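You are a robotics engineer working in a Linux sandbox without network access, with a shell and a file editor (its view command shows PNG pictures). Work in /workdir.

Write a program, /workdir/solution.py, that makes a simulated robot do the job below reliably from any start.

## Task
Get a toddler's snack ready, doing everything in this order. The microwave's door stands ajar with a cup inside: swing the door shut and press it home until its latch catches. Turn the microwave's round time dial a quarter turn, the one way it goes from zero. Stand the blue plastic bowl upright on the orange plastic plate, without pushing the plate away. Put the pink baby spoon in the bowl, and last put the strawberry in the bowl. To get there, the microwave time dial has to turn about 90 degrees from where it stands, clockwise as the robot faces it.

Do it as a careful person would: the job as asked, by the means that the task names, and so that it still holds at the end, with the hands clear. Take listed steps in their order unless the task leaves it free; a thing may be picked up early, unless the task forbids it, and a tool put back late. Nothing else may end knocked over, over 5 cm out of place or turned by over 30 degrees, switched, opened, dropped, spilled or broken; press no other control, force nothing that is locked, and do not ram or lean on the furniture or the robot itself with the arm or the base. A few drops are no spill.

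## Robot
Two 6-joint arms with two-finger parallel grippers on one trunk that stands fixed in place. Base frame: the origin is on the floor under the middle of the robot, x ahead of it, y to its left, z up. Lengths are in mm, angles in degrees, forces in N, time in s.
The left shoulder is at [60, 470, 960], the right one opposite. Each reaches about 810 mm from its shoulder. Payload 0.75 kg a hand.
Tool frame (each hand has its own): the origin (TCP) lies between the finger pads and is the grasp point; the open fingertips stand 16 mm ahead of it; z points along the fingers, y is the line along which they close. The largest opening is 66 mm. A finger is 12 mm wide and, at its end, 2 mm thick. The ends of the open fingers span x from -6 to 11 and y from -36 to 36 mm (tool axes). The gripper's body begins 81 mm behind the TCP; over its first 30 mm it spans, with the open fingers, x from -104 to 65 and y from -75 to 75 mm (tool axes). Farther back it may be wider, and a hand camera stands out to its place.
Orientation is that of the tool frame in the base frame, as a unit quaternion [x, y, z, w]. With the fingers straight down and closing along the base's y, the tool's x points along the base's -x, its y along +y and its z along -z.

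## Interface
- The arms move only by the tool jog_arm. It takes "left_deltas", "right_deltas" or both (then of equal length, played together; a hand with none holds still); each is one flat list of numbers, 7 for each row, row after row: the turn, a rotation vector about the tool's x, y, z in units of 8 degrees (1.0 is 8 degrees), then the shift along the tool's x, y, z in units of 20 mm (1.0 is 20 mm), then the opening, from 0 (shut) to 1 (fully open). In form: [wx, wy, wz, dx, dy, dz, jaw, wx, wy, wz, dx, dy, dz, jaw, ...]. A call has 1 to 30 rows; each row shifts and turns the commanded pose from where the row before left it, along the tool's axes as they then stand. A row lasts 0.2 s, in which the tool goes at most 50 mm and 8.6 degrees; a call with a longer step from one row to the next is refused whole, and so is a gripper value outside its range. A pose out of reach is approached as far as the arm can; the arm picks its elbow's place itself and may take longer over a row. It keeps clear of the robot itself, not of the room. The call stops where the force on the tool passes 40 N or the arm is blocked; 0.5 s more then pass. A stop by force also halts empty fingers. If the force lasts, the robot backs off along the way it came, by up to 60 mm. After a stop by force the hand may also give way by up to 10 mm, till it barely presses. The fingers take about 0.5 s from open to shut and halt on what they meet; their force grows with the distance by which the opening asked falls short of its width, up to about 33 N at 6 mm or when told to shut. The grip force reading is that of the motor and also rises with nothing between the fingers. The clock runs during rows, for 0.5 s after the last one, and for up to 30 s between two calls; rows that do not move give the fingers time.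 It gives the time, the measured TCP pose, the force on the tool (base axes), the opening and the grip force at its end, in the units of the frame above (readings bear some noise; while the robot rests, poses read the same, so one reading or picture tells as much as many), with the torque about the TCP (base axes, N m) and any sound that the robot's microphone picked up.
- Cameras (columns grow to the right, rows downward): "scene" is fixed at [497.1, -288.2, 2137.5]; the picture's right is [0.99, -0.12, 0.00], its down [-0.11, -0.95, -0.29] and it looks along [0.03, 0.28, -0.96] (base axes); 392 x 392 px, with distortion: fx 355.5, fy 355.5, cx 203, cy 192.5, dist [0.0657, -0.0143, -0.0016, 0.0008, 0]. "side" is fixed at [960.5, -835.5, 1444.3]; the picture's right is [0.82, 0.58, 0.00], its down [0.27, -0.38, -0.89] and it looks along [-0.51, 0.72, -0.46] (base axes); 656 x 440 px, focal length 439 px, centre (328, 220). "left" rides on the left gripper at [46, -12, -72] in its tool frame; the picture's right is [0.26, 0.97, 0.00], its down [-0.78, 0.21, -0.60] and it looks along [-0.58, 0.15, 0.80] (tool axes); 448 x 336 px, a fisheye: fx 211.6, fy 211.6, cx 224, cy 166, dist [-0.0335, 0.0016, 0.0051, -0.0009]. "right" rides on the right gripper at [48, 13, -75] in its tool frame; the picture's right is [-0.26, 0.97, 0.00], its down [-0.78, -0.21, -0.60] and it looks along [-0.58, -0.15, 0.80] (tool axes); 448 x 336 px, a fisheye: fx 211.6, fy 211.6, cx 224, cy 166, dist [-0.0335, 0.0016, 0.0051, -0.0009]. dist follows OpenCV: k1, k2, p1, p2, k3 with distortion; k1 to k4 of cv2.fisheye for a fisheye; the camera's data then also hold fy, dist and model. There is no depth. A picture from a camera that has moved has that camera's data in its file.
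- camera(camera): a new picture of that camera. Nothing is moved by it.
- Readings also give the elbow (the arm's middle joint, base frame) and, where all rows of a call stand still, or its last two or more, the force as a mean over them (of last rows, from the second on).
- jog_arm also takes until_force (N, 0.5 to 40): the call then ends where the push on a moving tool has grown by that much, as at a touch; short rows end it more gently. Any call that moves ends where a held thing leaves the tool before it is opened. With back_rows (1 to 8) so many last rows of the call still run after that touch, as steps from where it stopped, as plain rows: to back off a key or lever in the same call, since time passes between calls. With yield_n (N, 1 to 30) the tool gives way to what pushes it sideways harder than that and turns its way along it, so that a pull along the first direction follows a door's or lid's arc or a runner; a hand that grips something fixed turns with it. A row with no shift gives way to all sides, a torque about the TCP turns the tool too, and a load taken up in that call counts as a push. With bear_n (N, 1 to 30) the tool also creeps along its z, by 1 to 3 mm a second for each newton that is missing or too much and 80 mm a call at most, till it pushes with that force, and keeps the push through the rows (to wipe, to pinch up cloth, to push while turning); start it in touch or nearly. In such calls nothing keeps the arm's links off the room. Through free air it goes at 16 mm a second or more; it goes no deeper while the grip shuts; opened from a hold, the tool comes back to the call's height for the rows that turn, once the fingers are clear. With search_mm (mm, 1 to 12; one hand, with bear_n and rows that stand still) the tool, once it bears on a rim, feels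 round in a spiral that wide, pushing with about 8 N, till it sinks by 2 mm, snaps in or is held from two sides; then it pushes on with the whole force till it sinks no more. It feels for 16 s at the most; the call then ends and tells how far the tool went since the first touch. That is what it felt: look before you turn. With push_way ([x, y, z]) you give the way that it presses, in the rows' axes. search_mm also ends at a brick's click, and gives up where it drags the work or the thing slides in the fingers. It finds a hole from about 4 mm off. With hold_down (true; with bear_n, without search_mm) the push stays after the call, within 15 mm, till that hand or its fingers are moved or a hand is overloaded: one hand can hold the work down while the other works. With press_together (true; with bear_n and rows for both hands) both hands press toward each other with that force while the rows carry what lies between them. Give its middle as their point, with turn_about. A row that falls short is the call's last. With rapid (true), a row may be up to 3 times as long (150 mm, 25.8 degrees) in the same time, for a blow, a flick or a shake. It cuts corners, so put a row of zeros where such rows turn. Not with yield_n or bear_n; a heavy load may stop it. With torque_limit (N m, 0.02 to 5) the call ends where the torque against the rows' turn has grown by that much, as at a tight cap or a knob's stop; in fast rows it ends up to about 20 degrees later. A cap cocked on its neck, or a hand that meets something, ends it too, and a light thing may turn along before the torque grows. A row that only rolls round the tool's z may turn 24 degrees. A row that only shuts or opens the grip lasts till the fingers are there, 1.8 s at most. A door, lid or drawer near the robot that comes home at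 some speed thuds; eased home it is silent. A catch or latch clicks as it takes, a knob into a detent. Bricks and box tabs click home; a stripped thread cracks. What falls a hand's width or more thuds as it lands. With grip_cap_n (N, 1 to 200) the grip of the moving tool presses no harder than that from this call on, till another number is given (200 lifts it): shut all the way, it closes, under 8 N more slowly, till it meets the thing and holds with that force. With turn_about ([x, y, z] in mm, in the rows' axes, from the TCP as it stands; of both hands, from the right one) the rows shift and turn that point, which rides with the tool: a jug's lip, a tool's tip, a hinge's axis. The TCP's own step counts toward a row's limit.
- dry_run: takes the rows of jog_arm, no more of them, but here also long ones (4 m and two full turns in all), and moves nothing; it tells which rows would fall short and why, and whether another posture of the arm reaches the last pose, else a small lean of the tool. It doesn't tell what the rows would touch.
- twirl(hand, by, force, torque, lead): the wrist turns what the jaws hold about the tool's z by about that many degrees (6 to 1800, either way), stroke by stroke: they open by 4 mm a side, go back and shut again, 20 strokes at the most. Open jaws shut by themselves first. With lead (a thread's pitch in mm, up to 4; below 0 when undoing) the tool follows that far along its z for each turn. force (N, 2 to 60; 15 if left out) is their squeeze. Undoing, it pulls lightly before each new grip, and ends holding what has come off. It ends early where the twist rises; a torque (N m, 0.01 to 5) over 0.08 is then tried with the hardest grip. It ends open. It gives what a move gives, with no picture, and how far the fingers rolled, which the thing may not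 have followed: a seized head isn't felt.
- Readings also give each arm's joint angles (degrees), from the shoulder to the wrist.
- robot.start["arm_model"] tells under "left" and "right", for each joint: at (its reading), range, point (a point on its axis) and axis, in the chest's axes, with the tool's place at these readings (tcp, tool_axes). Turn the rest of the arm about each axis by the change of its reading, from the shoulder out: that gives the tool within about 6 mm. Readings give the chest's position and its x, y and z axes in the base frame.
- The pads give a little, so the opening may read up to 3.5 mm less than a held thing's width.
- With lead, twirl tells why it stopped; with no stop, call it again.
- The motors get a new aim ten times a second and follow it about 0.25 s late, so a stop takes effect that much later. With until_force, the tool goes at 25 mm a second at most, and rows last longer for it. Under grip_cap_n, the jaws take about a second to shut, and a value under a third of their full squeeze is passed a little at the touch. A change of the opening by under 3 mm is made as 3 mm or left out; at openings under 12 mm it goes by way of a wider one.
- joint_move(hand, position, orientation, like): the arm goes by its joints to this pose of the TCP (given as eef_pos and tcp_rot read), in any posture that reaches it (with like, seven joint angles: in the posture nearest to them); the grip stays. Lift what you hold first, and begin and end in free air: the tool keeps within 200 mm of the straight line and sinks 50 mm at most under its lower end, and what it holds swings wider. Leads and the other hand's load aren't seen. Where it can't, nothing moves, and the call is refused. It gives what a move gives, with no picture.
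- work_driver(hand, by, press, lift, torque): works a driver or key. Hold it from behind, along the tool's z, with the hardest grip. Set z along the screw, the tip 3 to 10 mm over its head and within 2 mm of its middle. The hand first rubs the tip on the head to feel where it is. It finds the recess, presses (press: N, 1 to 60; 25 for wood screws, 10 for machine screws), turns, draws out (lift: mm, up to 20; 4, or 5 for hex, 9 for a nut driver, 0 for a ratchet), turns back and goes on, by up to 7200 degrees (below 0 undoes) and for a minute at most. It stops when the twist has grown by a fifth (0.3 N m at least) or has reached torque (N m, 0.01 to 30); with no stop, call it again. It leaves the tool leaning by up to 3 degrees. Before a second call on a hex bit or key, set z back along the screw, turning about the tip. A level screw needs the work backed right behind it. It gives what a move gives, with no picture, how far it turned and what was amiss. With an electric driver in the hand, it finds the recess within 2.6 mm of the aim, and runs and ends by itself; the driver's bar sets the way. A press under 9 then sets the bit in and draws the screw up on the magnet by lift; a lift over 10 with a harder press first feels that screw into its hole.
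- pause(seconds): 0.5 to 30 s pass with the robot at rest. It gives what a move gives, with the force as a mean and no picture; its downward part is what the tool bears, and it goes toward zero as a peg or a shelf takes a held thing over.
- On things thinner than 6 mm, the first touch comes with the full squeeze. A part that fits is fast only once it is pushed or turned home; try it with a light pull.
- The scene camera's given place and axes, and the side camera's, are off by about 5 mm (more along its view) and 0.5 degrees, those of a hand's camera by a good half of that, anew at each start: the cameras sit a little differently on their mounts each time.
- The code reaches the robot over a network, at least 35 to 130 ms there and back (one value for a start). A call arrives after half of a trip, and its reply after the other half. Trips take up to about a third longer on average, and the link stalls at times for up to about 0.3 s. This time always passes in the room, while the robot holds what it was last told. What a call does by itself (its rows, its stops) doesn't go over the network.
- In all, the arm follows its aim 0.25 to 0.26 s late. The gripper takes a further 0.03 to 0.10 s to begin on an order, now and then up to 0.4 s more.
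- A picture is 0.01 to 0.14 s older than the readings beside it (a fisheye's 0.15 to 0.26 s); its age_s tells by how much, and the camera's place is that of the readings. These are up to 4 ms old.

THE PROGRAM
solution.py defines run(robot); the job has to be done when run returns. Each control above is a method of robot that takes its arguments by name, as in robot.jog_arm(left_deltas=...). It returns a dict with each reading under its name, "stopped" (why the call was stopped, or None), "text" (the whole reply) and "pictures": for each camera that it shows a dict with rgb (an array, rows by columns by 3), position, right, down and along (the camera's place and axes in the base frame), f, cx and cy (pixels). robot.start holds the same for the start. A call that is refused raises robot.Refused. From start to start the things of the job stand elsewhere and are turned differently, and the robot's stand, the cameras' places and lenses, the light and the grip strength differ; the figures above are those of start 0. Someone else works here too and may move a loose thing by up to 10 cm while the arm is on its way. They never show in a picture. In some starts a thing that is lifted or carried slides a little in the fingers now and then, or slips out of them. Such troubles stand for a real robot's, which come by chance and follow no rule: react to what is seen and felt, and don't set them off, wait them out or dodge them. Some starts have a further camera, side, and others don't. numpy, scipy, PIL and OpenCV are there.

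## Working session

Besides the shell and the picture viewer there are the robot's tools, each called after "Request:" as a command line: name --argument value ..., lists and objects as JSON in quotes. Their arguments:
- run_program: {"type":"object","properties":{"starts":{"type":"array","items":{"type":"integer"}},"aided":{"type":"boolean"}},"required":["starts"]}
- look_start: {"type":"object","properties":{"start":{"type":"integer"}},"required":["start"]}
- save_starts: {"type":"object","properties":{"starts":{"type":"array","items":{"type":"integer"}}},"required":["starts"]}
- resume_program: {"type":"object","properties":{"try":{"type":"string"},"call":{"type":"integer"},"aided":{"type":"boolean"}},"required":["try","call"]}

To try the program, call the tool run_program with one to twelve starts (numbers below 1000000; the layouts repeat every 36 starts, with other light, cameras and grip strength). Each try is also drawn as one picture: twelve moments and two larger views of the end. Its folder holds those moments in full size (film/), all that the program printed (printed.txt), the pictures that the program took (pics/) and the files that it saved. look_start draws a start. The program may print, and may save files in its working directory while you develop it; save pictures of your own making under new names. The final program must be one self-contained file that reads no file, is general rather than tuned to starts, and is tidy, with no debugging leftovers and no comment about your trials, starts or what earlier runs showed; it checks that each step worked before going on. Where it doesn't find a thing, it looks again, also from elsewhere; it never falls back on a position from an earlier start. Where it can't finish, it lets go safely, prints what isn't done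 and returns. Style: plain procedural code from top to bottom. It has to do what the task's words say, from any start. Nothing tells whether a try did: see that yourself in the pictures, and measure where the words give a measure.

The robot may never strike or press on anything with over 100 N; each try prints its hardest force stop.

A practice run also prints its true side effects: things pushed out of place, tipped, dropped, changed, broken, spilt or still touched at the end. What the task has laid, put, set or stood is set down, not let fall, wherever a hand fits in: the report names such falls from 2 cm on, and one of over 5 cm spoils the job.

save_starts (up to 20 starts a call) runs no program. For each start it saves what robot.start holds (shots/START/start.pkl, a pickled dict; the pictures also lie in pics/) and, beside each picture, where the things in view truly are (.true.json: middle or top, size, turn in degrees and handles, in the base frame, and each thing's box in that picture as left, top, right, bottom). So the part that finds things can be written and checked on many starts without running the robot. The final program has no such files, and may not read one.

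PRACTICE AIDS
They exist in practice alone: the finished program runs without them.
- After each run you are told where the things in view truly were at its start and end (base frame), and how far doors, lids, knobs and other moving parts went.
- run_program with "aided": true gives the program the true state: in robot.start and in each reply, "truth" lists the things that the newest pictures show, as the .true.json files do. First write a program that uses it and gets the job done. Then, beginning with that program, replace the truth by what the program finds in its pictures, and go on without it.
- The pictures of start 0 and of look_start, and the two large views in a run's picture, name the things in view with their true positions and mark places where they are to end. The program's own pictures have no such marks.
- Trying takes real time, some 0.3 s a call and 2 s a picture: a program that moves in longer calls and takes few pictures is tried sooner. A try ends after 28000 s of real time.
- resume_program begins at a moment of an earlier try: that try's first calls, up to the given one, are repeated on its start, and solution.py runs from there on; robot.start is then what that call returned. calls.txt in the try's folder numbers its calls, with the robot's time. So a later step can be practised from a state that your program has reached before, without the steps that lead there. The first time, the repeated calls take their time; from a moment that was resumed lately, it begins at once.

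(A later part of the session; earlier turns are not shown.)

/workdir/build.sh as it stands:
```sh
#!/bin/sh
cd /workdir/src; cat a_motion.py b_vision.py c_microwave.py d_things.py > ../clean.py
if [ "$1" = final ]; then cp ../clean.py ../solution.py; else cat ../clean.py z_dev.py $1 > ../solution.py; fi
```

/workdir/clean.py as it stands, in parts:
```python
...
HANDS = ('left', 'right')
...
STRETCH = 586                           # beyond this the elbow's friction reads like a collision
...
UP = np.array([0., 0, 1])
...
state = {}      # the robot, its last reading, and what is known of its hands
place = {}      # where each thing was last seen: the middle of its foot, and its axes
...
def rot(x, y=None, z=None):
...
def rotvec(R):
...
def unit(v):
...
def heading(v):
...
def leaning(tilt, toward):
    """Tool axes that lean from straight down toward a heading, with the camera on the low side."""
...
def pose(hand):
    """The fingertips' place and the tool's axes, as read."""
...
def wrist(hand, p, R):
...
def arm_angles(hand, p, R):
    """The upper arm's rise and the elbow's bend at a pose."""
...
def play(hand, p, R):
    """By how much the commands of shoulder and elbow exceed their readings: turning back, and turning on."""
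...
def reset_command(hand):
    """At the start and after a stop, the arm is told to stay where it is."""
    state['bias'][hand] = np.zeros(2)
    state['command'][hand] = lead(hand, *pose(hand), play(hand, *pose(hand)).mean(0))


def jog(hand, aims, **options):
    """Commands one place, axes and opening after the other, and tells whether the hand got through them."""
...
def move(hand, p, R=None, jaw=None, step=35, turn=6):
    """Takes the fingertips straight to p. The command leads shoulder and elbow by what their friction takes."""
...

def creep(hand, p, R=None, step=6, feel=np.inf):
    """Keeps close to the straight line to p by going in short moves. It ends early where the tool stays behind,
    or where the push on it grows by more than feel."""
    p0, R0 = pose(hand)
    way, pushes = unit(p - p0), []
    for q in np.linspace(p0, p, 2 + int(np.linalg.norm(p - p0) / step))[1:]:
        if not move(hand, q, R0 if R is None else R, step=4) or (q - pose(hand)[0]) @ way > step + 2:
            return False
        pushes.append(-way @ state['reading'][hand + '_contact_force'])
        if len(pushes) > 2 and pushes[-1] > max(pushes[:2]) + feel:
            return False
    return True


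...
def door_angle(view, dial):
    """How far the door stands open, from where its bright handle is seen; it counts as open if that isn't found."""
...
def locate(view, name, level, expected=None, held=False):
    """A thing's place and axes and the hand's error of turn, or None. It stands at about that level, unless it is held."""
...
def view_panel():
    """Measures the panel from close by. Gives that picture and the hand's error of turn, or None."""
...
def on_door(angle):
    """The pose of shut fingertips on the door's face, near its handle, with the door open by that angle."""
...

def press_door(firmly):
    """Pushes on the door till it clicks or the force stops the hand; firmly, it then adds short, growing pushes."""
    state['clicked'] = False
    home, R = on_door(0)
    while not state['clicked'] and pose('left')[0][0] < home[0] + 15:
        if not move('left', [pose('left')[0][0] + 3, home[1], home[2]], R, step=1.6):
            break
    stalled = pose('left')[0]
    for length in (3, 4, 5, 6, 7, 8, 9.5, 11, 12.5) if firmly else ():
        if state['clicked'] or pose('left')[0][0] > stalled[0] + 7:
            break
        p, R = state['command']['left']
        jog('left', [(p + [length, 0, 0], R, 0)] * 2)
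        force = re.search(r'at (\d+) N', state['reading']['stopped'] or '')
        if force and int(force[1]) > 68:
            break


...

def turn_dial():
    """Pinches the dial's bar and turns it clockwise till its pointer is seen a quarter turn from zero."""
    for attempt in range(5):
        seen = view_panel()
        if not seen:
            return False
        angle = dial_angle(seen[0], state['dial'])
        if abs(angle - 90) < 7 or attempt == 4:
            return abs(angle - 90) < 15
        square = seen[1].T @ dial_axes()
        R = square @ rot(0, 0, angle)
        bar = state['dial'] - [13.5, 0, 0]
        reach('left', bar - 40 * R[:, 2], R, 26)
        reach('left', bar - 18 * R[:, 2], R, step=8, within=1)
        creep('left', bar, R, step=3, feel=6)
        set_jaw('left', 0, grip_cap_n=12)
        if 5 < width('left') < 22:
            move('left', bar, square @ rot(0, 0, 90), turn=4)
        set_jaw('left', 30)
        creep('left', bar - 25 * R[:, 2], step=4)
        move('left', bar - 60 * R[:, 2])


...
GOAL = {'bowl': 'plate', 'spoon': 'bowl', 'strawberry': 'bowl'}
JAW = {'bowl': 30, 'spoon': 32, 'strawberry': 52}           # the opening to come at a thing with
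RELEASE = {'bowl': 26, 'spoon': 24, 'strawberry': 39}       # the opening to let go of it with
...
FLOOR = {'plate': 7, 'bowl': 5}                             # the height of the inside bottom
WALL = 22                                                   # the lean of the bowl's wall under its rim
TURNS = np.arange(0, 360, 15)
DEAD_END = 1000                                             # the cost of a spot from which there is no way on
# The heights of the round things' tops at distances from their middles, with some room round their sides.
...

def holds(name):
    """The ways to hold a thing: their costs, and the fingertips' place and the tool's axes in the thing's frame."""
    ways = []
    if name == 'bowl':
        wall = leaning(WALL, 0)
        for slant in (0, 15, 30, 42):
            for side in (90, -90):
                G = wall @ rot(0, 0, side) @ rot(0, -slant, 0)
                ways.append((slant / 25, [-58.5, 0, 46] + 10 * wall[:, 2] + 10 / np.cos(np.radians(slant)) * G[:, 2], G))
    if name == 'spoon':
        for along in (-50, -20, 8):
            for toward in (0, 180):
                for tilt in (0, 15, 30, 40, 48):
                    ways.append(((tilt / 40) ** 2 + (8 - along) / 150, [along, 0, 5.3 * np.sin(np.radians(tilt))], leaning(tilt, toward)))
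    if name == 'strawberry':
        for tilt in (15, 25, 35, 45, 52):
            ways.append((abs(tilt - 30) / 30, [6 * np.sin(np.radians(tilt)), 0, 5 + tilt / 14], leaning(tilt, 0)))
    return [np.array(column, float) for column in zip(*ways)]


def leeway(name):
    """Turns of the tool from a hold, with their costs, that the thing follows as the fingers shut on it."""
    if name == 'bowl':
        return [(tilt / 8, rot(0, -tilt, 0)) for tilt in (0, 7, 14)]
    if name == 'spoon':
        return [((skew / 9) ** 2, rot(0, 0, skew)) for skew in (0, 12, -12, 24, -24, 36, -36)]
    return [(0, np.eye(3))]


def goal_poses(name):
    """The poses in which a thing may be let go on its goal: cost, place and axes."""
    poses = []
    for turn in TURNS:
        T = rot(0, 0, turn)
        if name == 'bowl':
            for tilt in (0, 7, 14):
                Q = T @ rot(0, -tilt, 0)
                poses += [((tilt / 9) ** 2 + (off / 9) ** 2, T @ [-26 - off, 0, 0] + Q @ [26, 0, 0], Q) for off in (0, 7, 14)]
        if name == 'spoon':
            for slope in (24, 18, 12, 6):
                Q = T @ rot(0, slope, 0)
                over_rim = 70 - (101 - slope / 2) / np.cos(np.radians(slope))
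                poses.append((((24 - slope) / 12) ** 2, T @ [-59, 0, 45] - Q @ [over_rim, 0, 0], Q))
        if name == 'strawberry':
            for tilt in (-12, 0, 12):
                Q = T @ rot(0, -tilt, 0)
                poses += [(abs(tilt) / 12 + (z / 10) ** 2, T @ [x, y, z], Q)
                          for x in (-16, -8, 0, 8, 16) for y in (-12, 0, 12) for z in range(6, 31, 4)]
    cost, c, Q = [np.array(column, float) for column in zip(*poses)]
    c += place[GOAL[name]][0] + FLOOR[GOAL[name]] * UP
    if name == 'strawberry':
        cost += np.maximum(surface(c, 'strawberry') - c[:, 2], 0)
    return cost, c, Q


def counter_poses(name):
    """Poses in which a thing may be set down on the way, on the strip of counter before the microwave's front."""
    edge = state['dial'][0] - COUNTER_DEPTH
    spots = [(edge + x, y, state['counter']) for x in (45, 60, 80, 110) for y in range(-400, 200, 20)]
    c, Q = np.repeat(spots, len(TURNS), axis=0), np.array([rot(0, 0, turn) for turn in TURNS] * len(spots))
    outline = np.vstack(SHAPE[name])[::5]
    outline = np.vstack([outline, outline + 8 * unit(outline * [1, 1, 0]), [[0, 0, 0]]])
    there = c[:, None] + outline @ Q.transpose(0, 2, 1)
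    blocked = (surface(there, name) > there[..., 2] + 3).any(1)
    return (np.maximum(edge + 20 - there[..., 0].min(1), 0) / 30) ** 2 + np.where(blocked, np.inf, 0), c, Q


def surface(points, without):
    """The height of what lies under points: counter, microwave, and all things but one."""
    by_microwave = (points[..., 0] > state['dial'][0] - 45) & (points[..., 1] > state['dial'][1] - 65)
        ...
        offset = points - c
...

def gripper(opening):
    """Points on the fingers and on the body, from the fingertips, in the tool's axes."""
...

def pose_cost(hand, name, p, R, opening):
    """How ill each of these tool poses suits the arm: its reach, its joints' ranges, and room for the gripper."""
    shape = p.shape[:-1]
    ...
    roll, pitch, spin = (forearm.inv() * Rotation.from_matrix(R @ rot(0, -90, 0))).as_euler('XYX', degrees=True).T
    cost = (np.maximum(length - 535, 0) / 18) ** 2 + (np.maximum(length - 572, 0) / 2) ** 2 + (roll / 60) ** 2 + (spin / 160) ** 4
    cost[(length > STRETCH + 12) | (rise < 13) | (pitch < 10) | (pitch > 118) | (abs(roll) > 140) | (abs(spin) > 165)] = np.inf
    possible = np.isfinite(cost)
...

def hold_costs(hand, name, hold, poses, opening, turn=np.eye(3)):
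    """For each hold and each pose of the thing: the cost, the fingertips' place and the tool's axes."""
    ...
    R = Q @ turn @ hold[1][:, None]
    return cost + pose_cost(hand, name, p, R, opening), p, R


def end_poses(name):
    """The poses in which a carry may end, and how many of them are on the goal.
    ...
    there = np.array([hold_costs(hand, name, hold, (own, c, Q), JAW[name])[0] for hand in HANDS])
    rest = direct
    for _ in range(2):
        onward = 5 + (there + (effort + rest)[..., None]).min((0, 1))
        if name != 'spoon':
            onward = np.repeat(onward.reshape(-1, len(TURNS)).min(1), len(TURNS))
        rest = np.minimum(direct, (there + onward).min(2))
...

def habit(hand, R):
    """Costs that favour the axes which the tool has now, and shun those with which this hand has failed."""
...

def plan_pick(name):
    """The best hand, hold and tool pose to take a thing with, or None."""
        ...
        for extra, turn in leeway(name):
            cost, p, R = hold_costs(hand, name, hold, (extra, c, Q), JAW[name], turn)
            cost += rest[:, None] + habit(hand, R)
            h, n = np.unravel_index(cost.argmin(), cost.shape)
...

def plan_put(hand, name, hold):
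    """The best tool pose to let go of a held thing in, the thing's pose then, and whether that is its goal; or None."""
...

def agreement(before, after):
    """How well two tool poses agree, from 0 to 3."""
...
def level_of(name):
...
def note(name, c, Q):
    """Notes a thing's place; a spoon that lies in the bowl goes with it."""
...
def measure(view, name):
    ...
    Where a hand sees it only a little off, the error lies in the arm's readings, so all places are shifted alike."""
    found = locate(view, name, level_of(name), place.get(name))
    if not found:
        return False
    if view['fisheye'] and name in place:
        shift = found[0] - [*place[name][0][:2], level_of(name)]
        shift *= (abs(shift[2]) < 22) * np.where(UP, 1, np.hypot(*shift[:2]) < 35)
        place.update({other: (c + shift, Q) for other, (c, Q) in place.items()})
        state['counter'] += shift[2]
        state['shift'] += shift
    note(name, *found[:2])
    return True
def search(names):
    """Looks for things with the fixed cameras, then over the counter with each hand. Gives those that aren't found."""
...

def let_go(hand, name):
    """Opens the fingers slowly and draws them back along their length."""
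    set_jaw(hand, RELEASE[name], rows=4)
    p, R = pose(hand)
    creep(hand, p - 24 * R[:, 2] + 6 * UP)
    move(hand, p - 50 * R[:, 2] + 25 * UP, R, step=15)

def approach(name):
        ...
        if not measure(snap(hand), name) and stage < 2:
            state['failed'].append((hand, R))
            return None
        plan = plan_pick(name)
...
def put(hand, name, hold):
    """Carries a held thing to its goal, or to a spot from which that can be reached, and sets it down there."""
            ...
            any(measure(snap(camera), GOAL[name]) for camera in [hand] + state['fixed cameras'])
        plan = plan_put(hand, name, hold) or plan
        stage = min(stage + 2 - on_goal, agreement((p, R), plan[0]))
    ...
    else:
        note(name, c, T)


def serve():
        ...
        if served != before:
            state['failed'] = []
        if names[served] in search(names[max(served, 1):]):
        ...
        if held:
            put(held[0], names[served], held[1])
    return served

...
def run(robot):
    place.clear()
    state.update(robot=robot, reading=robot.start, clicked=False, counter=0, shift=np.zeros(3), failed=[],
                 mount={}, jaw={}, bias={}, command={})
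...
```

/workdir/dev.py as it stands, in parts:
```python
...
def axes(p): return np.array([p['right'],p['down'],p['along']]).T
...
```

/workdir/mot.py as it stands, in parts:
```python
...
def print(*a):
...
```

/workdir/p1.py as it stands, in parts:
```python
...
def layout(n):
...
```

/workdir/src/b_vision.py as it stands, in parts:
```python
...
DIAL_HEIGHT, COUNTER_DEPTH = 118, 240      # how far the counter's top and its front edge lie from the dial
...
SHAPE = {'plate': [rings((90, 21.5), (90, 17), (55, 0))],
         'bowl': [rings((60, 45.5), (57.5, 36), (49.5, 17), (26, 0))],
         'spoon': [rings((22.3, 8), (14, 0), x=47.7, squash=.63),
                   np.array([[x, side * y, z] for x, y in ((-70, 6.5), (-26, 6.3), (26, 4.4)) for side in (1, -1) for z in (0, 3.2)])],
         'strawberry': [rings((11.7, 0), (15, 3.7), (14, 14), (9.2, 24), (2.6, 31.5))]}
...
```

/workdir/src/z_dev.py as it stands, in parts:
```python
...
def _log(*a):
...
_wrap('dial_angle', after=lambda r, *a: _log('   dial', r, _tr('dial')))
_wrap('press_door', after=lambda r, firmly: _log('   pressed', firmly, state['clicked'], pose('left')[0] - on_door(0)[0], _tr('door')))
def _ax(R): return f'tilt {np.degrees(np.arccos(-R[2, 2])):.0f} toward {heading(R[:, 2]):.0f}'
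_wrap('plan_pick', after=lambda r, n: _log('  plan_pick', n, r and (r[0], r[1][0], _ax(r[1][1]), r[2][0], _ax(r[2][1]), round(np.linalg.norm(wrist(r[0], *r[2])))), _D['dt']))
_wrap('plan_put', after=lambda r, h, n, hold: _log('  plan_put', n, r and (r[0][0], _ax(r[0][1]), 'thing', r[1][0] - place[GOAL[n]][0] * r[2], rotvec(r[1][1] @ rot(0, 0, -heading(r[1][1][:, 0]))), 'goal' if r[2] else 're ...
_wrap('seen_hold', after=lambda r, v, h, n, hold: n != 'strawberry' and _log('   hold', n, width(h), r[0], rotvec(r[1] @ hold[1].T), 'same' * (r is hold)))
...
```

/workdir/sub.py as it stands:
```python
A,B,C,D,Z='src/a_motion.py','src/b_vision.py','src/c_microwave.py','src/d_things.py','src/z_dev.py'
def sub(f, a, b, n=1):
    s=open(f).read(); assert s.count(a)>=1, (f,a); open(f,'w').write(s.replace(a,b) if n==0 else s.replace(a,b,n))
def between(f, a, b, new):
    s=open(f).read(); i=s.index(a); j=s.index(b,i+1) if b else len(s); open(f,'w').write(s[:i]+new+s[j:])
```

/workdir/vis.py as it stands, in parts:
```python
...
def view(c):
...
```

```bash
cd /workdir; cp -r src /tmp/src_before_011; cat > /tmp/ed.py <<'EOF'
from sub import *
# motion
sub(A,"play(hand, *pose(hand)).mean(0))","[.65, .35] @ play(hand, *pose(hand)))")
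sub(A,'''def creep(hand''','''def withdraw(hand, p, R=None, step=10):
    """Moves away from what the tool pressed on. The push that is left may stop the first move."""
    return any(move(hand, p, R, step=step) for _ in range(3))


def creep(hand''')
# door
between(C,"def press_door","def turn_dial",'''def press_door(longest):
    """Pushes on the door till it clicks or the force stops the hand; then adds short pushes that grow up to that length."""
    state['clicked'] = False
    home, R = on_door(0)
    while not state['clicked'] and pose('left')[0][0] < home[0] + 15:
        if not move('left', [pose('left')[0][0] + 3, home[1], home[2]], R, step=1.6):
            break
    stalled, (p, R) = pose('left')[0], state['command']['left']
    for length in np.arange(3, longest, 1.3):
        if state['clicked'] or pose('left')[0][0] > stalled[0] + 7:
            break
        jog('left', [(p + [length, 0, 0], R, 0)] * 2)
        force = re.search(r'at (\\d+) N', state['reading']['stopped'] or '')
        if force and int(force[1]) > 68:
            break


def shut_door():
    """Swings the door to and presses it home, more firmly if the latch hasn't caught."""
    move('left', state['dial'] + [-290, 180, 85], leaning(64, -20), 0)
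    angles = (48, 36, 24, 14, 8)
    for longest in (0, 13, 16, 19):
        move('left', *on_door(angles[0]), 0)
        for angle in angles[1:]:
            move('left', *on_door(angle), step=8)
        move('left', *on_door(4.5), step=4)
        press_door(longest)
        withdraw('left', on_door(0)[0] - [50, 0, 0], on_door(0)[1])
        move('left', state['dial'] + [-130, 100, 60], leaning(70, -5))
        seen = view_panel()
        angle = door_angle(seen[0], state['dial']) if seen else 8
        if angle < 1.3 or state['clicked'] and angle < 2:
            return True
        move('left', state['dial'] + [-130, 100, 60], leaning(70, -5), 0)
        angles = (14, 8)
    return False


''')
sub(C,"""        creep('left', bar, R, step=3, feel=6)
""","""        if not creep('left', bar, R, step=3, feel=6):
            bar += R[:, 2] * ((pose('left')[0] - bar) @ R[:, 2] - 2.5)
            move('left', bar, R)
""")
sub(C,"move('left', bar - 60 * R[:, 2])","withdraw('left', bar - 60 * R[:, 2], step=25)")
# planner
sub(D,"WALL = 22                                                   # the lean of the bowl's wall under its rim\n","")
sub(D,"DEAD_END = 1000 ","SPARE = 6                                                   # reach kept in hand where a hold isn't measured yet\nDEAD_END = 1000 ")
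sub(D,'''        wall = leaning(WALL, 0)
        for slant in (0, 15, 30, 42):
            for side in (90, -90):
                G = wall @ rot(0, 0, side) @ rot(0, -slant, 0)
                ways.append((slant / 25, [-58.5, 0, 46] + 10 * wall[:, 2] + 10 / np.cos(np.radians(slant)) * G[:, 2], G))
''','''        for slant in (0, 15, 30, 42):
            for side in (1, -1):
                G = leaning(21 - slant / 7, 0) @ rot(0, 0, 90 * side) @ rot(0, -slant, 0)
                ways.append((slant / 25, [-51.5, -10 * side * np.tan(np.radians(slant)), 27], G))
''')
sub(D,"[(tilt / 8, rot(0, -tilt, 0)) for tilt in (0, 7, 14)]","[((tilt / 13) ** 2, rot(0, -tilt, 0)) for tilt in (0, 7, 14, 21)]")
sub(D,"""            for tilt in (0, 7, 14):
                Q = T @ rot(0, -tilt, 0)
                poses += [((tilt / 9) ** 2""","""            for tilt in (0, 7, 14, 21):
                Q = T @ rot(0, -tilt, 0)
                poses += [((tilt / 10) ** 2""")
sub(D,"for y in range(-400, 200, 20)]","for y in (*range(-400, -160, 40), *range(-160, 140, 10))]")
sub(D,'''def pose_cost(hand, name, p, R, opening):
    """How ill each of these tool poses suits the arm: its reach, its joints' ranges, and room for the gripper."""''',
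'''def alike(R, axes, degrees):
    return (R * axes).sum((-2, -1)) > 1 + 2 * np.cos(np.radians(degrees))


def pose_cost(hand, name, p, R, opening, spare):
    """How ill these tool poses suit the arm: its reach, its joints' ranges, room for the gripper, and what it has tried."""''')
sub(D,"(np.maximum(length - 572, 0) / 2) ** 2 + (roll / 60) ** 2 + (spin / 160) ** 4\n",
"""(np.maximum(length + spare - 574, 0) / 2) ** 2 + (roll / 60) ** 2 + (spin / 160) ** 4
    cost += sum(2 * alike(R, axes, 20) * (np.linalg.norm(p - q, axis=1) < 60) for by, q, axes in state['tried'] if by == hand)
""")
sub(D,"def hold_costs(hand, name, hold, poses, opening, turn=np.eye(3)):","def hold_costs(hand, name, hold, poses, opening, spare=SPARE, turn=np.eye(3)):")
sub(D,"pose_cost(hand, name, p, R, opening), p, R","pose_cost(hand, name, p, R, opening, spare), p, R")
between(D,"def habit","def plan_pick","")
sub(D,"(extra, c, Q), JAW[name], turn)","(extra, c, Q), JAW[name], 0, turn)")
sub(D,"cost += rest[:, None] + habit(hand, R)","cost += rest[:, None] - 1.5 * alike(R, pose(hand)[1], 10)")
between(D,"def plan_put","def agreement",'''def plan_put(hand, name, hold, before=None):
    """The best tool pose to let go of a held thing in, the thing's pose then, and whether that is its goal; or None.

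    It keeps to the plan before, unless another is clearly better."""
    ends, goals = end_poses(name)
    cost, p, R = [column[0] for column in hold_costs(hand, name, (hold[0][None], hold[1][None]), ends, RELEASE[name], 0)]
    on_goal = np.arange(len(cost)) < goals
    if before:
        cost += 10 * (on_goal != before[2]) - 1.5 * alike(R, before[0][1], 10)
    n = cost.argmin()
    return ((p[n], R[n]), (ends[1][n], ends[2][n]), on_goal[n]) if np.isfinite(cost[n]) else before


''')
sub(D,"plan = plan_put(hand, name, hold) or plan","plan = plan_put(hand, name, hold, plan)")
sub(D,"""            state['failed'].append((hand, R))
            return None""","""            state['tried'].append((hand, p, R))
            return None""")
sub(D,"""    state['failed'].append((hand, R))
    let_go""","""    state['tried'].append((hand, p, R))
    let_go""")
sub(D,"""        let_go(hand, name)
        return
    for _ in range(6):""","""        let_go(hand, name)
        return
    first = plan[0]
    for _ in range(6):""")
sub(D,"""    let_go(hand, name)
    T = rot""","""    let_go(hand, name)
    state['tried'] += [(hand, *first), (hand, p, R)]
    T = rot""")
sub(D,"state['failed'] = []","state['tried'] = []")
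sub(D,"failed=[]","tried=[]")
sub(D,"move(hand, p - 50 * R[:, 2] + 25 * UP, R, step=15)","withdraw(hand, p - 50 * R[:, 2] + 25 * UP, R, step=15)")
sub(D,"""    found = locate(view, name, level_of(name), place.get(name))
    if not found:
        return False
    if view['fisheye'] and name in place:
        shift = found[0] - [*place[name][0][:2], level_of(name)]
""","""    expected = (np.r_[place[name][0][:2], level_of(name)], place[name][1]) if name in place else None
    found = locate(view, name, level_of(name), expected)
    if not found:
        return False
    if view['fisheye'] and expected:
        shift = found[0] - expected[0]
""")
sub(D,"""        state['shift'] += shift
""","""        state['shift'] = state['shift'] + shift
""")
sub(D,"""            put(held[0], names[served], held[1])
""","""            seen_with_empty_hand = {key: state[key] for key in ('counter', 'shift')}
            put(held[0], names[served], held[1])
            state.update(seen_with_empty_hand)
""")
sub(Z,"lambda r, firmly: _log('   pressed', firmly,","lambda r, firmly: _log('   pressed', firmly, rotvec(pose('left')[1] @ on_door(0)[1].T),")
sub(Z,"lambda r, h, n, hold: _log('  plan_put'","lambda r, h, n, hold, *a: _log('  plan_put'")
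sub('p1.py',"failed=[]","tried=[]")
EOF
PYTHONPATH=. python3 /tmp/ed.py; ./build.sh; python3 - <<'EOF'
from clean import *
np.set_printoptions(precision=2,suppress=True)
e,p,G=holds('bowl')
for a,b in zip(p,G): print(a,b[:,2])
EOF
python3 p1.py 2>&1 | cut -c1-330
```

```text
[-51.5  -0.   27. ] [ 0.36  0.   -0.93]
[-51.5   0.   27. ] [ 0.36  0.   -0.93]
[-51.5   -2.68  27.  ] [ 0.31 -0.26 -0.91]
[-51.5    2.68  27.  ] [ 0.31  0.26 -0.91]
[-51.5   -5.77  27.  ] [ 0.25 -0.5  -0.83]
[-51.5    5.77  27.  ] [ 0.25  0.5  -0.83]
[-51.5  -9.   27. ] [ 0.19 -0.67 -0.72]
[-51.5   9.   27. ] [ 0.19  0.67 -0.72]
0  | r x-52 t44/74 t49/32 d546>t53/57 d588  | r x8 t30/180 t30/-26 d533>t30/105 d550 RELAY[ 560. -400.] r x-50 t48/0 t48/-75 d533>t48/-15 d570 RELAY[560. -50.] l x-50 t48/0 t48/-27 d546>t30/-30 d542  | l x5 t52/0 t52/-15 d433>t52/-45 d544  z23 6.5
1  | r x-52 t44/-74 t44/1 d542>t44/16 d540  | r x-50 t48/0 t48/88 d548>t30/30 d542  | l x5 t52/0 t52/-30 d477>t64/-45 d566  z31 3.1
2  | r x-52 t44/-74 t46/8 d549>t44/46 d530 RELAY[560. -50.] l x-52 t21/0 t42/-45 d545>t28/-30 d540  | r x-20 t30/180 t30/59 d533>t30/105 d542 RELAY[ 560. -400.] r x-50 t48/0 t48/-75 d533>t48/-15 d570 RELAY[560. -50.] l x-50 t48/0 t48/-27 d546>t30/-30 d527  | l x4 t45/0 t45/-30 d453>t45/-30 d548  z23 6.8
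3  | r x-52 t21/0 t21/45 d485>t35/45 d541  | r x-50 t48/0 t48/52 d533>t36/45 d533  | l x4 t45/0 t45/-30 d432>t45/-45 d550  z23 3.3
4  | r x-52 t21/0 t21/15 d463>t42/45 d576  | r x-50 t48/0 t48/76 d450>t42/45 d573  | l x4 t45/0 t45/-30 d453>t45/-30 d552  z23 3.0
5  | r x-52 t21/0 t21/45 d466>t35/45 d541  | r x8 t40/180 t40/-38 d560>t64/45 d541  | l x3 t35/0 t35/-30 d466>t47/-45 d553  z23 3.6
6  | r x-52 t21/0 t21/0 d532>t21/30 d537  | r x8 t30/180 t30/-54 d478>t54/30 d501  | l x4 t45/0 t45/-30 d432>t45/-45 d526 RELAY[510. -10.] r x3 t35/0 t35/30 d550>t35/30 d525  z19 4.8
7  | r x-52 t21/0 t21/45 d426>t28/45 d547  | r x8 t30/180 t30/-15 d542>t54/45 d543  | l x4 t45/0 t45/-30 d459>t57/-45 d546  z27 3.7
8  | r x-52 t21/0 t21/60 d517>t35/45 d552  | r x8 t40/180 t40/41 d497>t64/45 d553  | l x3 t35/0 t35/-15 d424>t35/-60 d550  z19 3.8
9  | l x-52 t44/74 t53/-33 d555>t44/-31 d507  | r x8 t30/180 t30/-12 d454>t30/105 d556 RELAY[ 510. -120.] l x-50 t48/0 t48/-63 d553>t24/-30 d529  | l x3 t35/0 t35/-15 d424>t35/-60 d556  z19 5.7
10  | r x-52 t21/0 t21/45 d472>t35/45 d545  | r x-50 t48/0 t48/-28 d448>t36/45 d538  | l x4 t45/0 t45/-30 d432>t45/-45 d541  z23 3.7
11  | r x-52 t34/-64 t38/20 d538>t34/26 d536 RELAY[545. -30.] l x-52 t21/0 t35/-45 d545>t28/-45 d522  | r x-50 t40/0 t40/67 d437>t40/-15 d547 RELAY[510. -60.] l x-50 t48/0 t48/-15 d548>t24/-30 d531  | l x3 t35/0 t35/-15 d424>t35/-30 d545  z23 6.4
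12  | r x-52 t21/0 t21/0 d452>t28/30 d520  | r x8 t30/180 t30/39 d505>t54/30 d515  | l x3 t35/0 t35/-45 d522>t35/-45 d512 RELAY[510.  60.] r x5 t52/0 t52/45 d542>t40/30 d524  z19 5.0
13  | r x-52 t44/-74 t53/18 d554>t49/28 d562  | r x-50 t48/0 t48/-15 d389>t42/45 d549  | l x3 t35/0 t35/-30 d486>t47/-30 d549  z23 3.3
14  | r x-52 t21/0 t21/15 d492>t35/45 d545  | r x8 t40/180 t40/53 d490>t64/45 d545  | l x4 t45/0 t45/-30 d432>t45/-45 d532  z23 3.9
15  | r x-52 t21/0 t21/15 d391>t21/45 d539  | r x8 t15/180 t15/76 d497>t39/30 d547  | r x5 t52/0 t52/45 d539>t40/30 d506  z19 3.8
16  | r x-52 t21/0 t21/0 d530>t35/45 d542  | r x8 t40/180 t40/-7 d494>t64/45 d542  | l x4 t45/0 t45/-30 d432>t45/-45 d537  z23 3.7
18  | r x-52 t44/74 t44/29 d530>t46/52 d540  | r x-50 t48/0 t48/38 d424>t36/45 d530  | l x3 t35/0 t35/-30 d466>t47/-45 d548  z23 3.9
19  | r x-52 t21/0 t21/0 d534>t21/15 d516  | r x8 t15/180 t15/-112 d546>t39/30 d518  | r x4 t45/0 t45/30 d567>t33/30 d502  z19 4.1
20  | r x-52 t21/0 t21/15 d530>t21/45 d505  | r x8 t15/180 t15/133 d505>t39/30 d508  | r x5 t52/0 t52/45 d539>t40/30 d468  z19 4.1
21  | r x-52 t44/-74 t44/31 d495>t49/28 d565  | r x-50 t48/0 t48/-11 d327>t42/45 d552  | l x3 t35/0 t35/-15 d424>t35/-30 d543  z19 4.0
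22  | r x-52 t21/0 t35/30 d555>t21/45 d525 RELAY[525. -60.] l x-52 t44/-74 t46/-67 d548>t44/-59 d541  | r x-50 t40/0 t40/-50 d523>t40/-15 d547 RELAY[510. -60.] l x-50 t48/0 t48/-15 d548>t30/-30 d543  | l x5 t52/0 t52/-105 d533>t52/-45 d546  z23 6.5
23  | r x-52 t21/0 t21/15 d492>t35/45 d556  | r x-50 t48/0 t48/-11 d438>t36/45 d549  | l x4 t45/0 t45/-30 d432>t45/-30 d544  z23 4.0
24  | r x-52 t21/0 t21/0 d460>t35/45 d553  | r x-50 t48/0 t48/23 d348>t36/45 d545  | l x4 t45/0 t45/-30 d432>t45/-30 d553  z23 4.0
25  | r x-52 t21/0 t28/45 d522>t21/45 d543 RELAY[525. -30.] l x-52 t21/0 t35/-45 d532>t21/-30 d546  | r x-50 t40/0 t40/-69 d494>t40/-15 d547 RELAY[510. -60.] l x-50 t48/0 t48/-15 d548>t24/-30 d528  | l x3 t35/0 t35/-15 d424>t35/-30 d542  z23 6.7
26  | r x-52 t21/0 t28/15 d520>t28/30 d538  | r x8 t30/180 t30/-96 d485>t54/45 d526  | l x4 t45/0 t45/-30 d432>t45/-45 d541  z23 4.0
27  | r x-52 t44/-74 t44/16 d533>t46/23 d550  | r x8 t40/180 t40/-5 d433>t64/45 d551  | l x4 t45/0 t45/-30 d432>t45/-45 d547  z23 3.9
28  | r x-52 t21/0 t21/45 d525>t35/45 d535  | r x8 t40/180 t40/-56 d493>t64/30 d541  | l x4 t45/0 t45/-30 d432>t45/-30 d543  z23 4.0
29  | r x-52 t21/0 t35/30 d541>t42/45 d575  | r x-20 t48/180 t48/56 d576>t48/105 d550 RELAY[ 560. -400.] r x-50 t48/0 t48/-75 d533>t42/45 d571  | l x4 t45/0 t45/-30 d453>t45/-30 d547  z23 5.3
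30  | r x-52 t21/0 t21/45 d446>t28/45 d536  | r x8 t30/180 t30/-19 d519>t54/30 d530  | l x3 t35/0 t35/-45 d522>t35/-45 d531 RELAY[510.  30.] r x4 t45/0 t45/45 d540>t45/30 d528  z23 5.0
32  | l x-52 t21/0 t35/-45 d549>t21/-45 d530  | r x8 t40/180 t40/26 d386>t40/105 d567 RELAY[510. -70.] l x-50 t40/0 t40/-75 d555>t16/-30 d540  | l x3 t35/0 t35/-15 d424>t35/-60 d537  z19 6.4
33  | r x-52 t21/0 t21/45 d488>t21/45 d531 RELAY[525. -50.] l x-52 t21/0 t35/-45 d546>t21/-30 d527  | r x8 t48/180 t48/-58 d500>t48/105 d554 RELAY[510. -80.] l x-50 t40/0 t40/-75 d561>t16/-30 d539  | l x3 t35/0 t35/-15 d424>t35/-60 d535  z19 6.7
34  | r x-52 t44/74 t46/37 d549>t44/44 d517 RELAY[560. -50.] l x-52 t44/74 t49/-28 d550>t46/-23 d537  | r x-50 t48/0 t48/-43 d548>t48/-15 d570 RELAY[560. -50.] l x-50 t48/0 t48/-27 d546>t36/-30 d529  | l x4 t45/0 t45/-30 d453>t57/-30 d538  z23 6.0
35  | r x-52 t21/0 t21/15 d513>t35/45 d539  | r x-50 t40/0 t40/31 d378>t34/45 d539  | l x3 t35/0 t35/-30 d466>t35/-30 d539  z19 4.2
```

```bash
cd /workdir; cat > t24.py <<'EOF'
from p1 import *
layout(int(sys.argv[1])); name=sys.argv[2]
print(place['plate'][0],state['dial'])
(effort,*hold),goal,(own,c,Q)=holds(name),goal_poses(name),counter_poses(name)
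direct=np.array([hold_costs(h,name,hold,goal,RELEASE[name])[0].min(1) for h in HANDS]); print(direct)
there=np.array([hold_costs(h,name,hold,(own,c,Q),JAW[name])[0] for h in HANDS])
t=there.min(1).reshape(2,-1,24).min(2); o=own.reshape(-1,24).min(1)
for s,a,l,r in zip(c[::24],o,*t):
    if -110<s[1]<0: print(s,round(a,1),round(l,1),round(r,1))
EOF
python3 t24.py 0 bowl
```

```text
[623.  79. 915.] [ 755.  250. 1033.]
[[  2.   2.   2.   2.   1.   1.   0.   0.]
 [ 98.  97. 144. 142. 182. 180. 134. 126.]]
[ 560. -100.  915.] 1.8 inf 1.8
[560. -90. 915.] 1.8 inf 1.8
[560. -80. 915.] 1.8 234.5 1.8
[560. -70. 915.] 1.8 139.5 1.8
[560. -60. 915.] 1.8 70.5 1.8
[560. -50. 915.] inf inf inf
[560. -40. 915.] inf inf inf
[560. -30. 915.] inf inf inf
[560. -20. 915.] inf inf inf
[560. -10. 915.] inf inf inf
[ 575. -100.  915.] 0.7 inf 0.7
[575. -90. 915.] 0.7 inf 0.7
[575. -80. 915.] 0.7 inf 0.7
[575. -70. 915.] 0.7 inf 0.7
[575. -60. 915.] 0.8 inf 1.1
[575. -50. 915.] inf inf inf
[575. -40. 915.] inf inf inf
[575. -30. 915.] inf inf inf
[575. -20. 915.] inf inf inf
[575. -10. 915.] inf inf inf
[ 595. -100.  915.] 0.0 inf 0.0
[595. -90. 915.] 0.0 inf 0.1
[595. -80. 915.] 0.0 inf 0.0
[595. -70. 915.] 0.0 inf 0.2
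[595. -60. 915.] inf inf inf
[595. -50. 915.] inf inf inf
[595. -40. 915.] inf inf inf
[595. -30. 915.] inf inf inf
[595. -20. 915.] inf inf inf
[595. -10. 915.] inf inf inf
[ 625. -100.  915.] 0.0 inf 0.0
[625. -90. 915.] 0.0 inf 0.1
[625. -80. 915.] 0.0 inf 0.3
[625. -70. 915.] 0.0 inf 0.7
[625. -60. 915.] inf inf inf
[625. -50. 915.] inf inf inf
[625. -40. 915.] inf inf inf
[625. -30. 915.] inf inf inf
[625. -20. 915.] inf inf inf
[625. -10. 915.] inf inf inf
```

```bash
cd /workdir; cat > /tmp/ed.py <<'EOF'
from sub import *
between(D,"def goal_poses","def surface",'''def stances(name):
    """The ways a thing may meet a level top, each with its cost, shift and axes. The bowl may touch with its foot's edge first."""
    ways = []
    for tilt in (0, 7, 14, 21) if name == 'bowl' else (0,):
        Q = rot(0, -tilt, 0)
        ways += [((tilt / 9) ** 2, rot(0, 0, turn) @ (26 * Q[:, 0] - [26, 0, 0]), rot(0, 0, turn) @ Q) for turn in TURNS]
    return ways


def goal_poses(name):
    """The poses in which a thing may be let go on its goal: cost, place and axes."""
    poses = []
    for cost, shift, T in stances(name):
        if name == 'bowl':
            poses += [(cost + (off / 9) ** 2, shift - off * unit(T[:, 0] * [1, 1, 0]), T) for off in (0, 7, 14)]
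        if name == 'spoon':
            for slope in (24, 18, 12, 6):
                Q = T @ rot(0, slope, 0)
                over_rim = 70 - (101 - slope / 2) / np.cos(np.radians(slope))
                poses.append((((24 - slope) / 12) ** 2, T @ [-59, 0, 45] - Q @ [over_rim, 0, 0], Q))
        if name == 'strawberry':
            for tilt in (-12, 0, 12):
                Q = T @ rot(0, -tilt, 0)
                poses += [(abs(tilt) / 12 + (z / 10) ** 2, T @ [x, y, z], Q)
                          for x in (-16, -8, 0, 8, 16) for y in (-12, 0, 12) for z in range(6, 31, 4)]
    cost, c, Q = columns(poses)
    c += place[GOAL[name]][0] + FLOOR[GOAL[name]] * UP
    if name == 'strawberry':
        cost += np.maximum(surface(c, 'strawberry') - c[:, 2], 0)
    return cost, c, Q


def counter_poses(name):
    """Poses in which a thing may be set down on the way, on the strip of counter before the microwave's front."""
    edge = state['dial'][0] - COUNTER_DEPTH
    spots = np.array([(edge + x, y, state['counter']) for x in (45, 60, 80, 110)
                      for y in (*range(-400, -160, 40), *range(-160, 140, 10))])
    cost, shift, Q = columns(stances(name))
    outline = np.vstack(SHAPE[name])[::5]
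    outline = np.vstack([outline, outline + 8 * unit(outline * [1, 1, 0]), [[0, 0, 0]]])
    there = spots[:, None, None] + outline @ Q[:len(TURNS)].transpose(0, 2, 1)
    blocked = (surface(there, name) > there[..., 2] + 3).any(2)
    by_edge = (np.maximum(edge + 20 - there[..., 0].min(2), 0) / 30) ** 2
    cost = cost + np.tile(np.where(blocked, np.inf, by_edge), len(cost) // len(TURNS))
    return cost.ravel(), (spots[:, None] + shift).reshape(-1, 3), np.tile(Q, (len(spots), 1, 1))


''')
sub(D,"def holds(name):","""def columns(rows):
    return [np.array(column, float) for column in zip(*rows)]


def holds(name):""")
sub(D,"return [np.array(column, float) for column in zip(*ways)]","return columns(ways)")
sub(D,"slant / 25","slant / 30")
between(D,"def pose_cost","def end_poses",'''def pose_cost(hand, name, p, R, opening, spare):
    """How ill these tool poses suit the arm: its reach, its joints' ranges, room for the gripper, and what it has tried."""
    w = wrist(hand, p, R)
    length = np.linalg.norm(w, axis=1)
    rise, bend = arm_angles(hand, p, R)
    ahead, slope = unit(w * [1, 1, 0]), np.radians(rise - bend)[:, None]
    forearm, left = np.cos(slope) * ahead + np.sin(slope) * UP, np.cross(UP, ahead)
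    along, beside, under = [np.einsum('ni,nij->jn', axis, R) for axis in (forearm, left, np.cross(left, forearm))]
    roll, pitch, spin = np.degrees([np.arctan2(beside[2], under[2]), np.arccos(along[2].clip(-1, 1)), np.arctan2(along[1], -along[0])])
    cost = (np.maximum(length - 535, 0) / 18) ** 2 + (np.maximum(length + spare - 574, 0) / 2) ** 2 + (roll / 60) ** 2 + (spin / 160) ** 4
    cost += sum(2 * alike(R, axes, 20) * (np.linalg.norm(p - q, axis=1) < 60) for by, q, axes in state['tried'] if by == hand)
    possible = (rise > 13) & (pitch > 10) & (pitch < 118) & (abs(roll) < 140) & (abs(spin) < 165)
    points = gripper(opening)
    there = p[possible, None] + points @ R[possible].transpose(0, 2, 1)
    lacking = np.full(len(p), np.inf)
    lacking[possible] = (surface(there, name) - there[..., 2] - .08 * points[:, 2]).max(1, initial=0)
    return np.where(lacking > 9, np.inf, cost + (np.maximum(lacking - 2, 0) / 2) ** 2)


def hold_costs(hand, name, hold, poses, opening, spare=SPARE, turn=np.eye(3)):
    """For each hold and each pose of the thing: the cost, the fingertips' place and the tool's axes."""
    own, c, Q = poses
    p = c + np.einsum('nij,hj->hni', Q, hold[0])
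    R = Q @ turn @ hold[1][:, None]
    possible = np.isfinite(own) & (np.linalg.norm(wrist(hand, p, R), axis=2) < STRETCH + 12)
    cost = np.full(possible.shape, np.inf)
    cost[possible] = pose_cost(hand, name, p[possible], R[possible], opening, spare)
    return own + cost, p, R


''')
sub(D,"""            onward = np.repeat(onward.reshape(-1, len(TURNS)).min(1), len(TURNS))""","""            onward = np.repeat(onward.reshape(-1, ways).min(1), ways)""")
sub(D,"    rest = direct\n","    rest, ways = direct, len(stances(name))\n")
sub(D,"""    else:
        note(name, c, T)""","""    else:
        note(name, c, T)""")
EOF
PYTHONPATH=. python3 /tmp/ed.py; ./build.sh; python3 - <<'EOF'
from p1 import *
layout(0)
R=Rotation.random(5,random_state=1).as_matrix(); p=np.array([[400,300,1000.]]*5); hand='left'
w = wrist(hand, p, R);rise, bend = arm_angles(hand, p, R)
forearm = Rotation.from_euler('ZY', np.c_[heading(w), bend - rise], degrees=True)
print((forearm.inv() * Rotation.from_matrix(R @ rot(0, -90, 0))).as_euler('XYX', degrees=True).T)
ahead, slope = unit(w * [1, 1, 0]), np.radians(rise - bend)[:, None]
forearm, left = np.cos(slope) * ahead + np.sin(slope) * UP, np.cross(UP, ahead)
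along, beside, under = [np.einsum('ni,nij->jn', axis, R) for axis in (forearm, left, np.cross(left, forearm))]
print(np.degrees([np.arctan2(beside[2], under[2]), np.arccos(along[2].clip(-1, 1)), np.arctan2(along[1], -along[0])]))
EOF
python3 p1.py 2>&1 | cut -c1-330
```

```text
[[  47. -117.  147. -119.  -25.]
 [ 127.   45.  153.  140.  151.]
 [-175.   51.  112.  152.  -12.]]
[[  47. -117.  147. -119.  -25.]
 [ 127.   45.  153.  140.  151.]
 [-175.   51.  112.  152.  -12.]]
0  | r x-52 t44/74 t49/32 d546>t44/44 d515 RELAY[575. -70.] l x-52 t44/-74 t53/-57 d560>t44/-44 d546  | r x8 t30/180 t30/-26 d533>t30/105 d550 RELAY[ 560. -400.] r x-50 t48/0 t48/-75 d533>t48/-15 d570 RELAY[560. -50.] l x-50 t48/0 t48/-27 d546>t30/-30 d545  | l x5 t52/0 t52/-15 d433>t52/-45 d549  z23 2.3
1  | r x-52 t44/-74 t44/1 d542>t44/16 d540  | r x-50 t48/0 t48/88 d548>t30/30 d542  | l x5 t52/0 t52/-30 d477>t64/-45 d566  z31 0.7
2  | r x-52 t44/74 t46/37 d552>t44/44 d521 RELAY[575. -60.] l x-52 t44/-74 t53/-57 d553>t44/-44 d527  | r x-20 t30/180 t30/59 d533>t30/105 d542 RELAY[ 560. -400.] r x-50 t48/0 t48/-75 d533>t48/-15 d570 RELAY[560. -50.] l x-50 t48/0 t48/-27 d546>t30/-30 d526  | l x4 t45/0 t45/-30 d453>t45/-30 d547  z23 2.3
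3  | r x-52 t44/-74 t44/31 d444>t46/38 d544  | r x-50 t48/0 t48/52 d533>t36/45 d533  | l x4 t45/0 t45/-30 d432>t45/-45 d549  z23 1.2
4  | r x-52 t21/0 t21/45 d470>t21/45 d539 RELAY[560. -80.] l x-52 t44/-74 t53/-57 d558>t44/-44 d539  | r x-50 t48/0 t48/76 d450>t42/45 d578  | l x4 t45/0 t45/-30 d453>t45/-30 d551  z23 1.6
5  | r x-52 t44/74 t44/29 d418>t46/52 d543  | r x8 t40/180 t40/-38 d560>t64/45 d541  | l x3 t35/0 t35/-30 d466>t47/-45 d552  z23 1.2
6  | r x-52 t21/0 t21/0 d532>t21/30 d537  | r x8 t30/180 t30/-54 d478>t54/30 d501  | l x4 t45/0 t45/-30 d432>t45/-45 d526 RELAY[510. -10.] r x3 t35/0 t35/30 d550>t35/30 d525  z19 1.6
7  | r x-52 t21/0 t21/45 d426>t28/45 d547  | r x8 t30/180 t30/-15 d542>t54/45 d543  | l x4 t45/0 t45/-30 d459>t57/-45 d546  z27 1.0
8  | r x-52 t44/74 t44/44 d461>t46/67 d558  | r x8 t40/180 t40/41 d497>t64/45 d560  | l x3 t35/0 t35/-15 d424>t35/-60 d550  z19 1.5
9  | l x-52 t44/74 t53/-33 d555>t44/-31 d507  | r x8 t30/180 t30/-12 d454>t30/105 d556 RELAY[ 510. -120.] l x-50 t48/0 t48/-63 d553>t24/-30 d529  | l x3 t35/0 t35/-15 d424>t35/-60 d556  z19 2.0
10  | r x-52 t44/74 t44/29 d423>t46/67 d545  | r x-50 t48/0 t48/-28 d448>t36/45 d537  | l x4 t45/0 t45/-30 d432>t45/-45 d540  z23 1.2
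11  | r x-52 t44/74 t44/44 d535>t44/44 d521 RELAY[545. -30.] l x-52 t44/-74 t46/-52 d544>t44/-44 d504  | r x-50 t40/0 t40/67 d437>t40/-15 d547 RELAY[510. -60.] l x-50 t48/0 t48/-15 d548>t24/-30 d530  | l x3 t35/0 t35/-15 d424>t35/-30 d544  z23 2.7
12  | r x-52 t21/0 t21/0 d452>t28/30 d520  | r x8 t30/180 t30/39 d505>t54/30 d515  | l x3 t35/0 t35/-45 d522>t35/-45 d512 RELAY[510.  60.] r x5 t52/0 t52/45 d542>t40/30 d524  z19 1.3
13  | r x-52 t44/-74 t53/18 d554>t49/28 d562  | r x-50 t48/0 t48/-15 d389>t42/45 d549  | l x3 t35/0 t35/-30 d486>t47/-30 d549  z23 1.0
14  | r x-52 t44/-74 t44/31 d452>t46/38 d547  | r x8 t40/180 t40/53 d490>t64/45 d545  | l x4 t45/0 t45/-30 d432>t45/-45 d531  z23 1.2
15  | r x-52 t21/0 t21/15 d391>t21/45 d539  | r x8 t15/180 t15/76 d497>t39/30 d547  | r x5 t52/0 t52/45 d539>t40/30 d506  z19 1.1
16  | r x-52 t44/-74 t44/16 d485>t46/38 d545  | r x8 t40/180 t40/-7 d494>t64/45 d542  | l x4 t45/0 t45/-30 d432>t45/-45 d537  z23 1.2
18  | r x-52 t44/74 t44/29 d530>t46/52 d540  | r x-50 t48/0 t48/38 d424>t36/45 d530  | l x3 t35/0 t35/-30 d466>t47/-45 d548  z23 1.1
19  | r x-52 t21/0 t21/0 d534>t21/15 d516  | r x8 t15/180 t15/-112 d546>t39/30 d518  | r x4 t45/0 t45/30 d567>t33/30 d502  z19 1.2
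20  | r x-52 t21/0 t21/15 d530>t21/45 d505  | r x8 t15/180 t15/133 d505>t39/30 d508  | r x5 t52/0 t52/45 d539>t40/30 d468  z19 1.3
21  | r x-52 t44/-74 t44/31 d495>t49/28 d565  | r x-50 t48/0 t48/-11 d327>t42/45 d552  | l x3 t35/0 t35/-15 d424>t35/-30 d543  z19 1.5
22  | r x-52 t21/0 t35/30 d555>t21/15 d535 RELAY[525. -70.] l x-52 t44/-74 t49/-62 d542>t44/-59 d541  | r x-50 t40/0 t40/-50 d523>t40/-15 d547 RELAY[510. -60.] l x-50 t48/0 t48/-15 d548>t30/-30 d543  | l x5 t52/0 t52/-105 d533>t52/-45 d546  z23 2.4
23  | r x-52 t44/-74 t44/31 d452>t49/28 d546  | r x-50 t48/0 t48/-11 d438>t42/45 d533  | l x4 t45/0 t45/-30 d432>t45/-30 d545  z23 1.3
24  | r x-52 t44/-74 t44/16 d404>t46/23 d554  | r x-50 t48/0 t48/23 d348>t36/45 d547  | l x3 t35/0 t35/-30 d466>t47/-30 d548  z23 1.2
25  | r x-52 t21/0 t28/45 d522>t28/45 d521 RELAY[545. -40.] l x-52 t44/74 t46/-38 d550>t44/-31 d508  | r x-50 t40/0 t40/-69 d494>t40/-15 d547 RELAY[510. -60.] l x-50 t48/0 t48/-15 d548>t24/-30 d528  | l x3 t35/0 t35/-15 d424>t35/-30 d542  z23 2.6
26  | r x-52 t21/0 t28/15 d520>t28/30 d538  | r x8 t30/180 t30/-96 d485>t54/45 d526  | l x4 t45/0 t45/-30 d432>t45/-45 d541  z23 1.1
27  | r x-52 t44/-74 t44/16 d533>t46/23 d550  | r x8 t40/180 t40/-5 d433>t64/45 d551  | l x4 t45/0 t45/-30 d432>t45/-45 d547  z23 1.1
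28  | r x-52 t44/74 t44/29 d482>t46/52 d538  | r x8 t40/180 t40/-56 d493>t58/45 d551  | l x4 t45/0 t45/-30 d432>t45/-45 d552  z23 1.0
29  | r x-52 t44/-74 t46/23 d539>t44/46 d532 RELAY[575. -70.] l x-52 t44/-74 t53/-57 d560>t44/-44 d534  | r x-20 t48/180 t48/56 d576>t48/105 d550 RELAY[ 560. -400.] r x-50 t48/0 t48/-75 d533>t48/-15 d570 RELAY[560. -50.] l x-50 t48/0 t48/-27 d546>t30/-30 d533  | l x3 t35/0 t35/-30 d486>t47/-30 d545  z23 2.2
30  | r x-52 t21/0 t21/45 d446>t28/45 d536  | r x8 t30/180 t30/-19 d519>t54/30 d530  | l x3 t35/0 t35/-45 d522>t35/-45 d531 RELAY[510.  30.] r x4 t45/0 t45/45 d540>t45/30 d528  z23 1.2
32  | l x-52 t21/0 t35/-45 d549>t21/-45 d530  | r x8 t40/180 t40/26 d386>t40/105 d567 RELAY[510. -70.] l x-50 t40/0 t40/-75 d555>t16/-30 d540  | l x3 t35/0 t35/-15 d424>t35/-60 d537  z19 2.3
33  | r x-52 t21/0 t21/45 d488>t21/45 d531 RELAY[525. -50.] l x-52 t21/0 t35/-45 d546>t21/-30 d527  | r x8 t48/180 t48/-58 d500>t48/105 d554 RELAY[510. -80.] l x-50 t40/0 t40/-75 d561>t16/-30 d539  | l x3 t35/0 t35/-15 d424>t35/-60 d535  z19 2.7
34  | r x-52 t44/74 t46/37 d549>t44/44 d521 RELAY[575. -60.] l x-52 t44/-74 t53/-57 d553>t46/-52 d535  | r x-50 t48/0 t48/-43 d548>t48/-15 d570 RELAY[560. -50.] l x-50 t48/0 t48/-27 d546>t36/-30 d529  | l x4 t45/0 t45/-30 d453>t57/-30 d538  z23 1.9
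35  | r x-52 t44/-74 t44/16 d464>t46/38 d541  | r x-50 t40/0 t40/31 d378>t34/45 d538  | l x3 t35/0 t35/-30 d466>t35/-30 d539  z19 1.3
```

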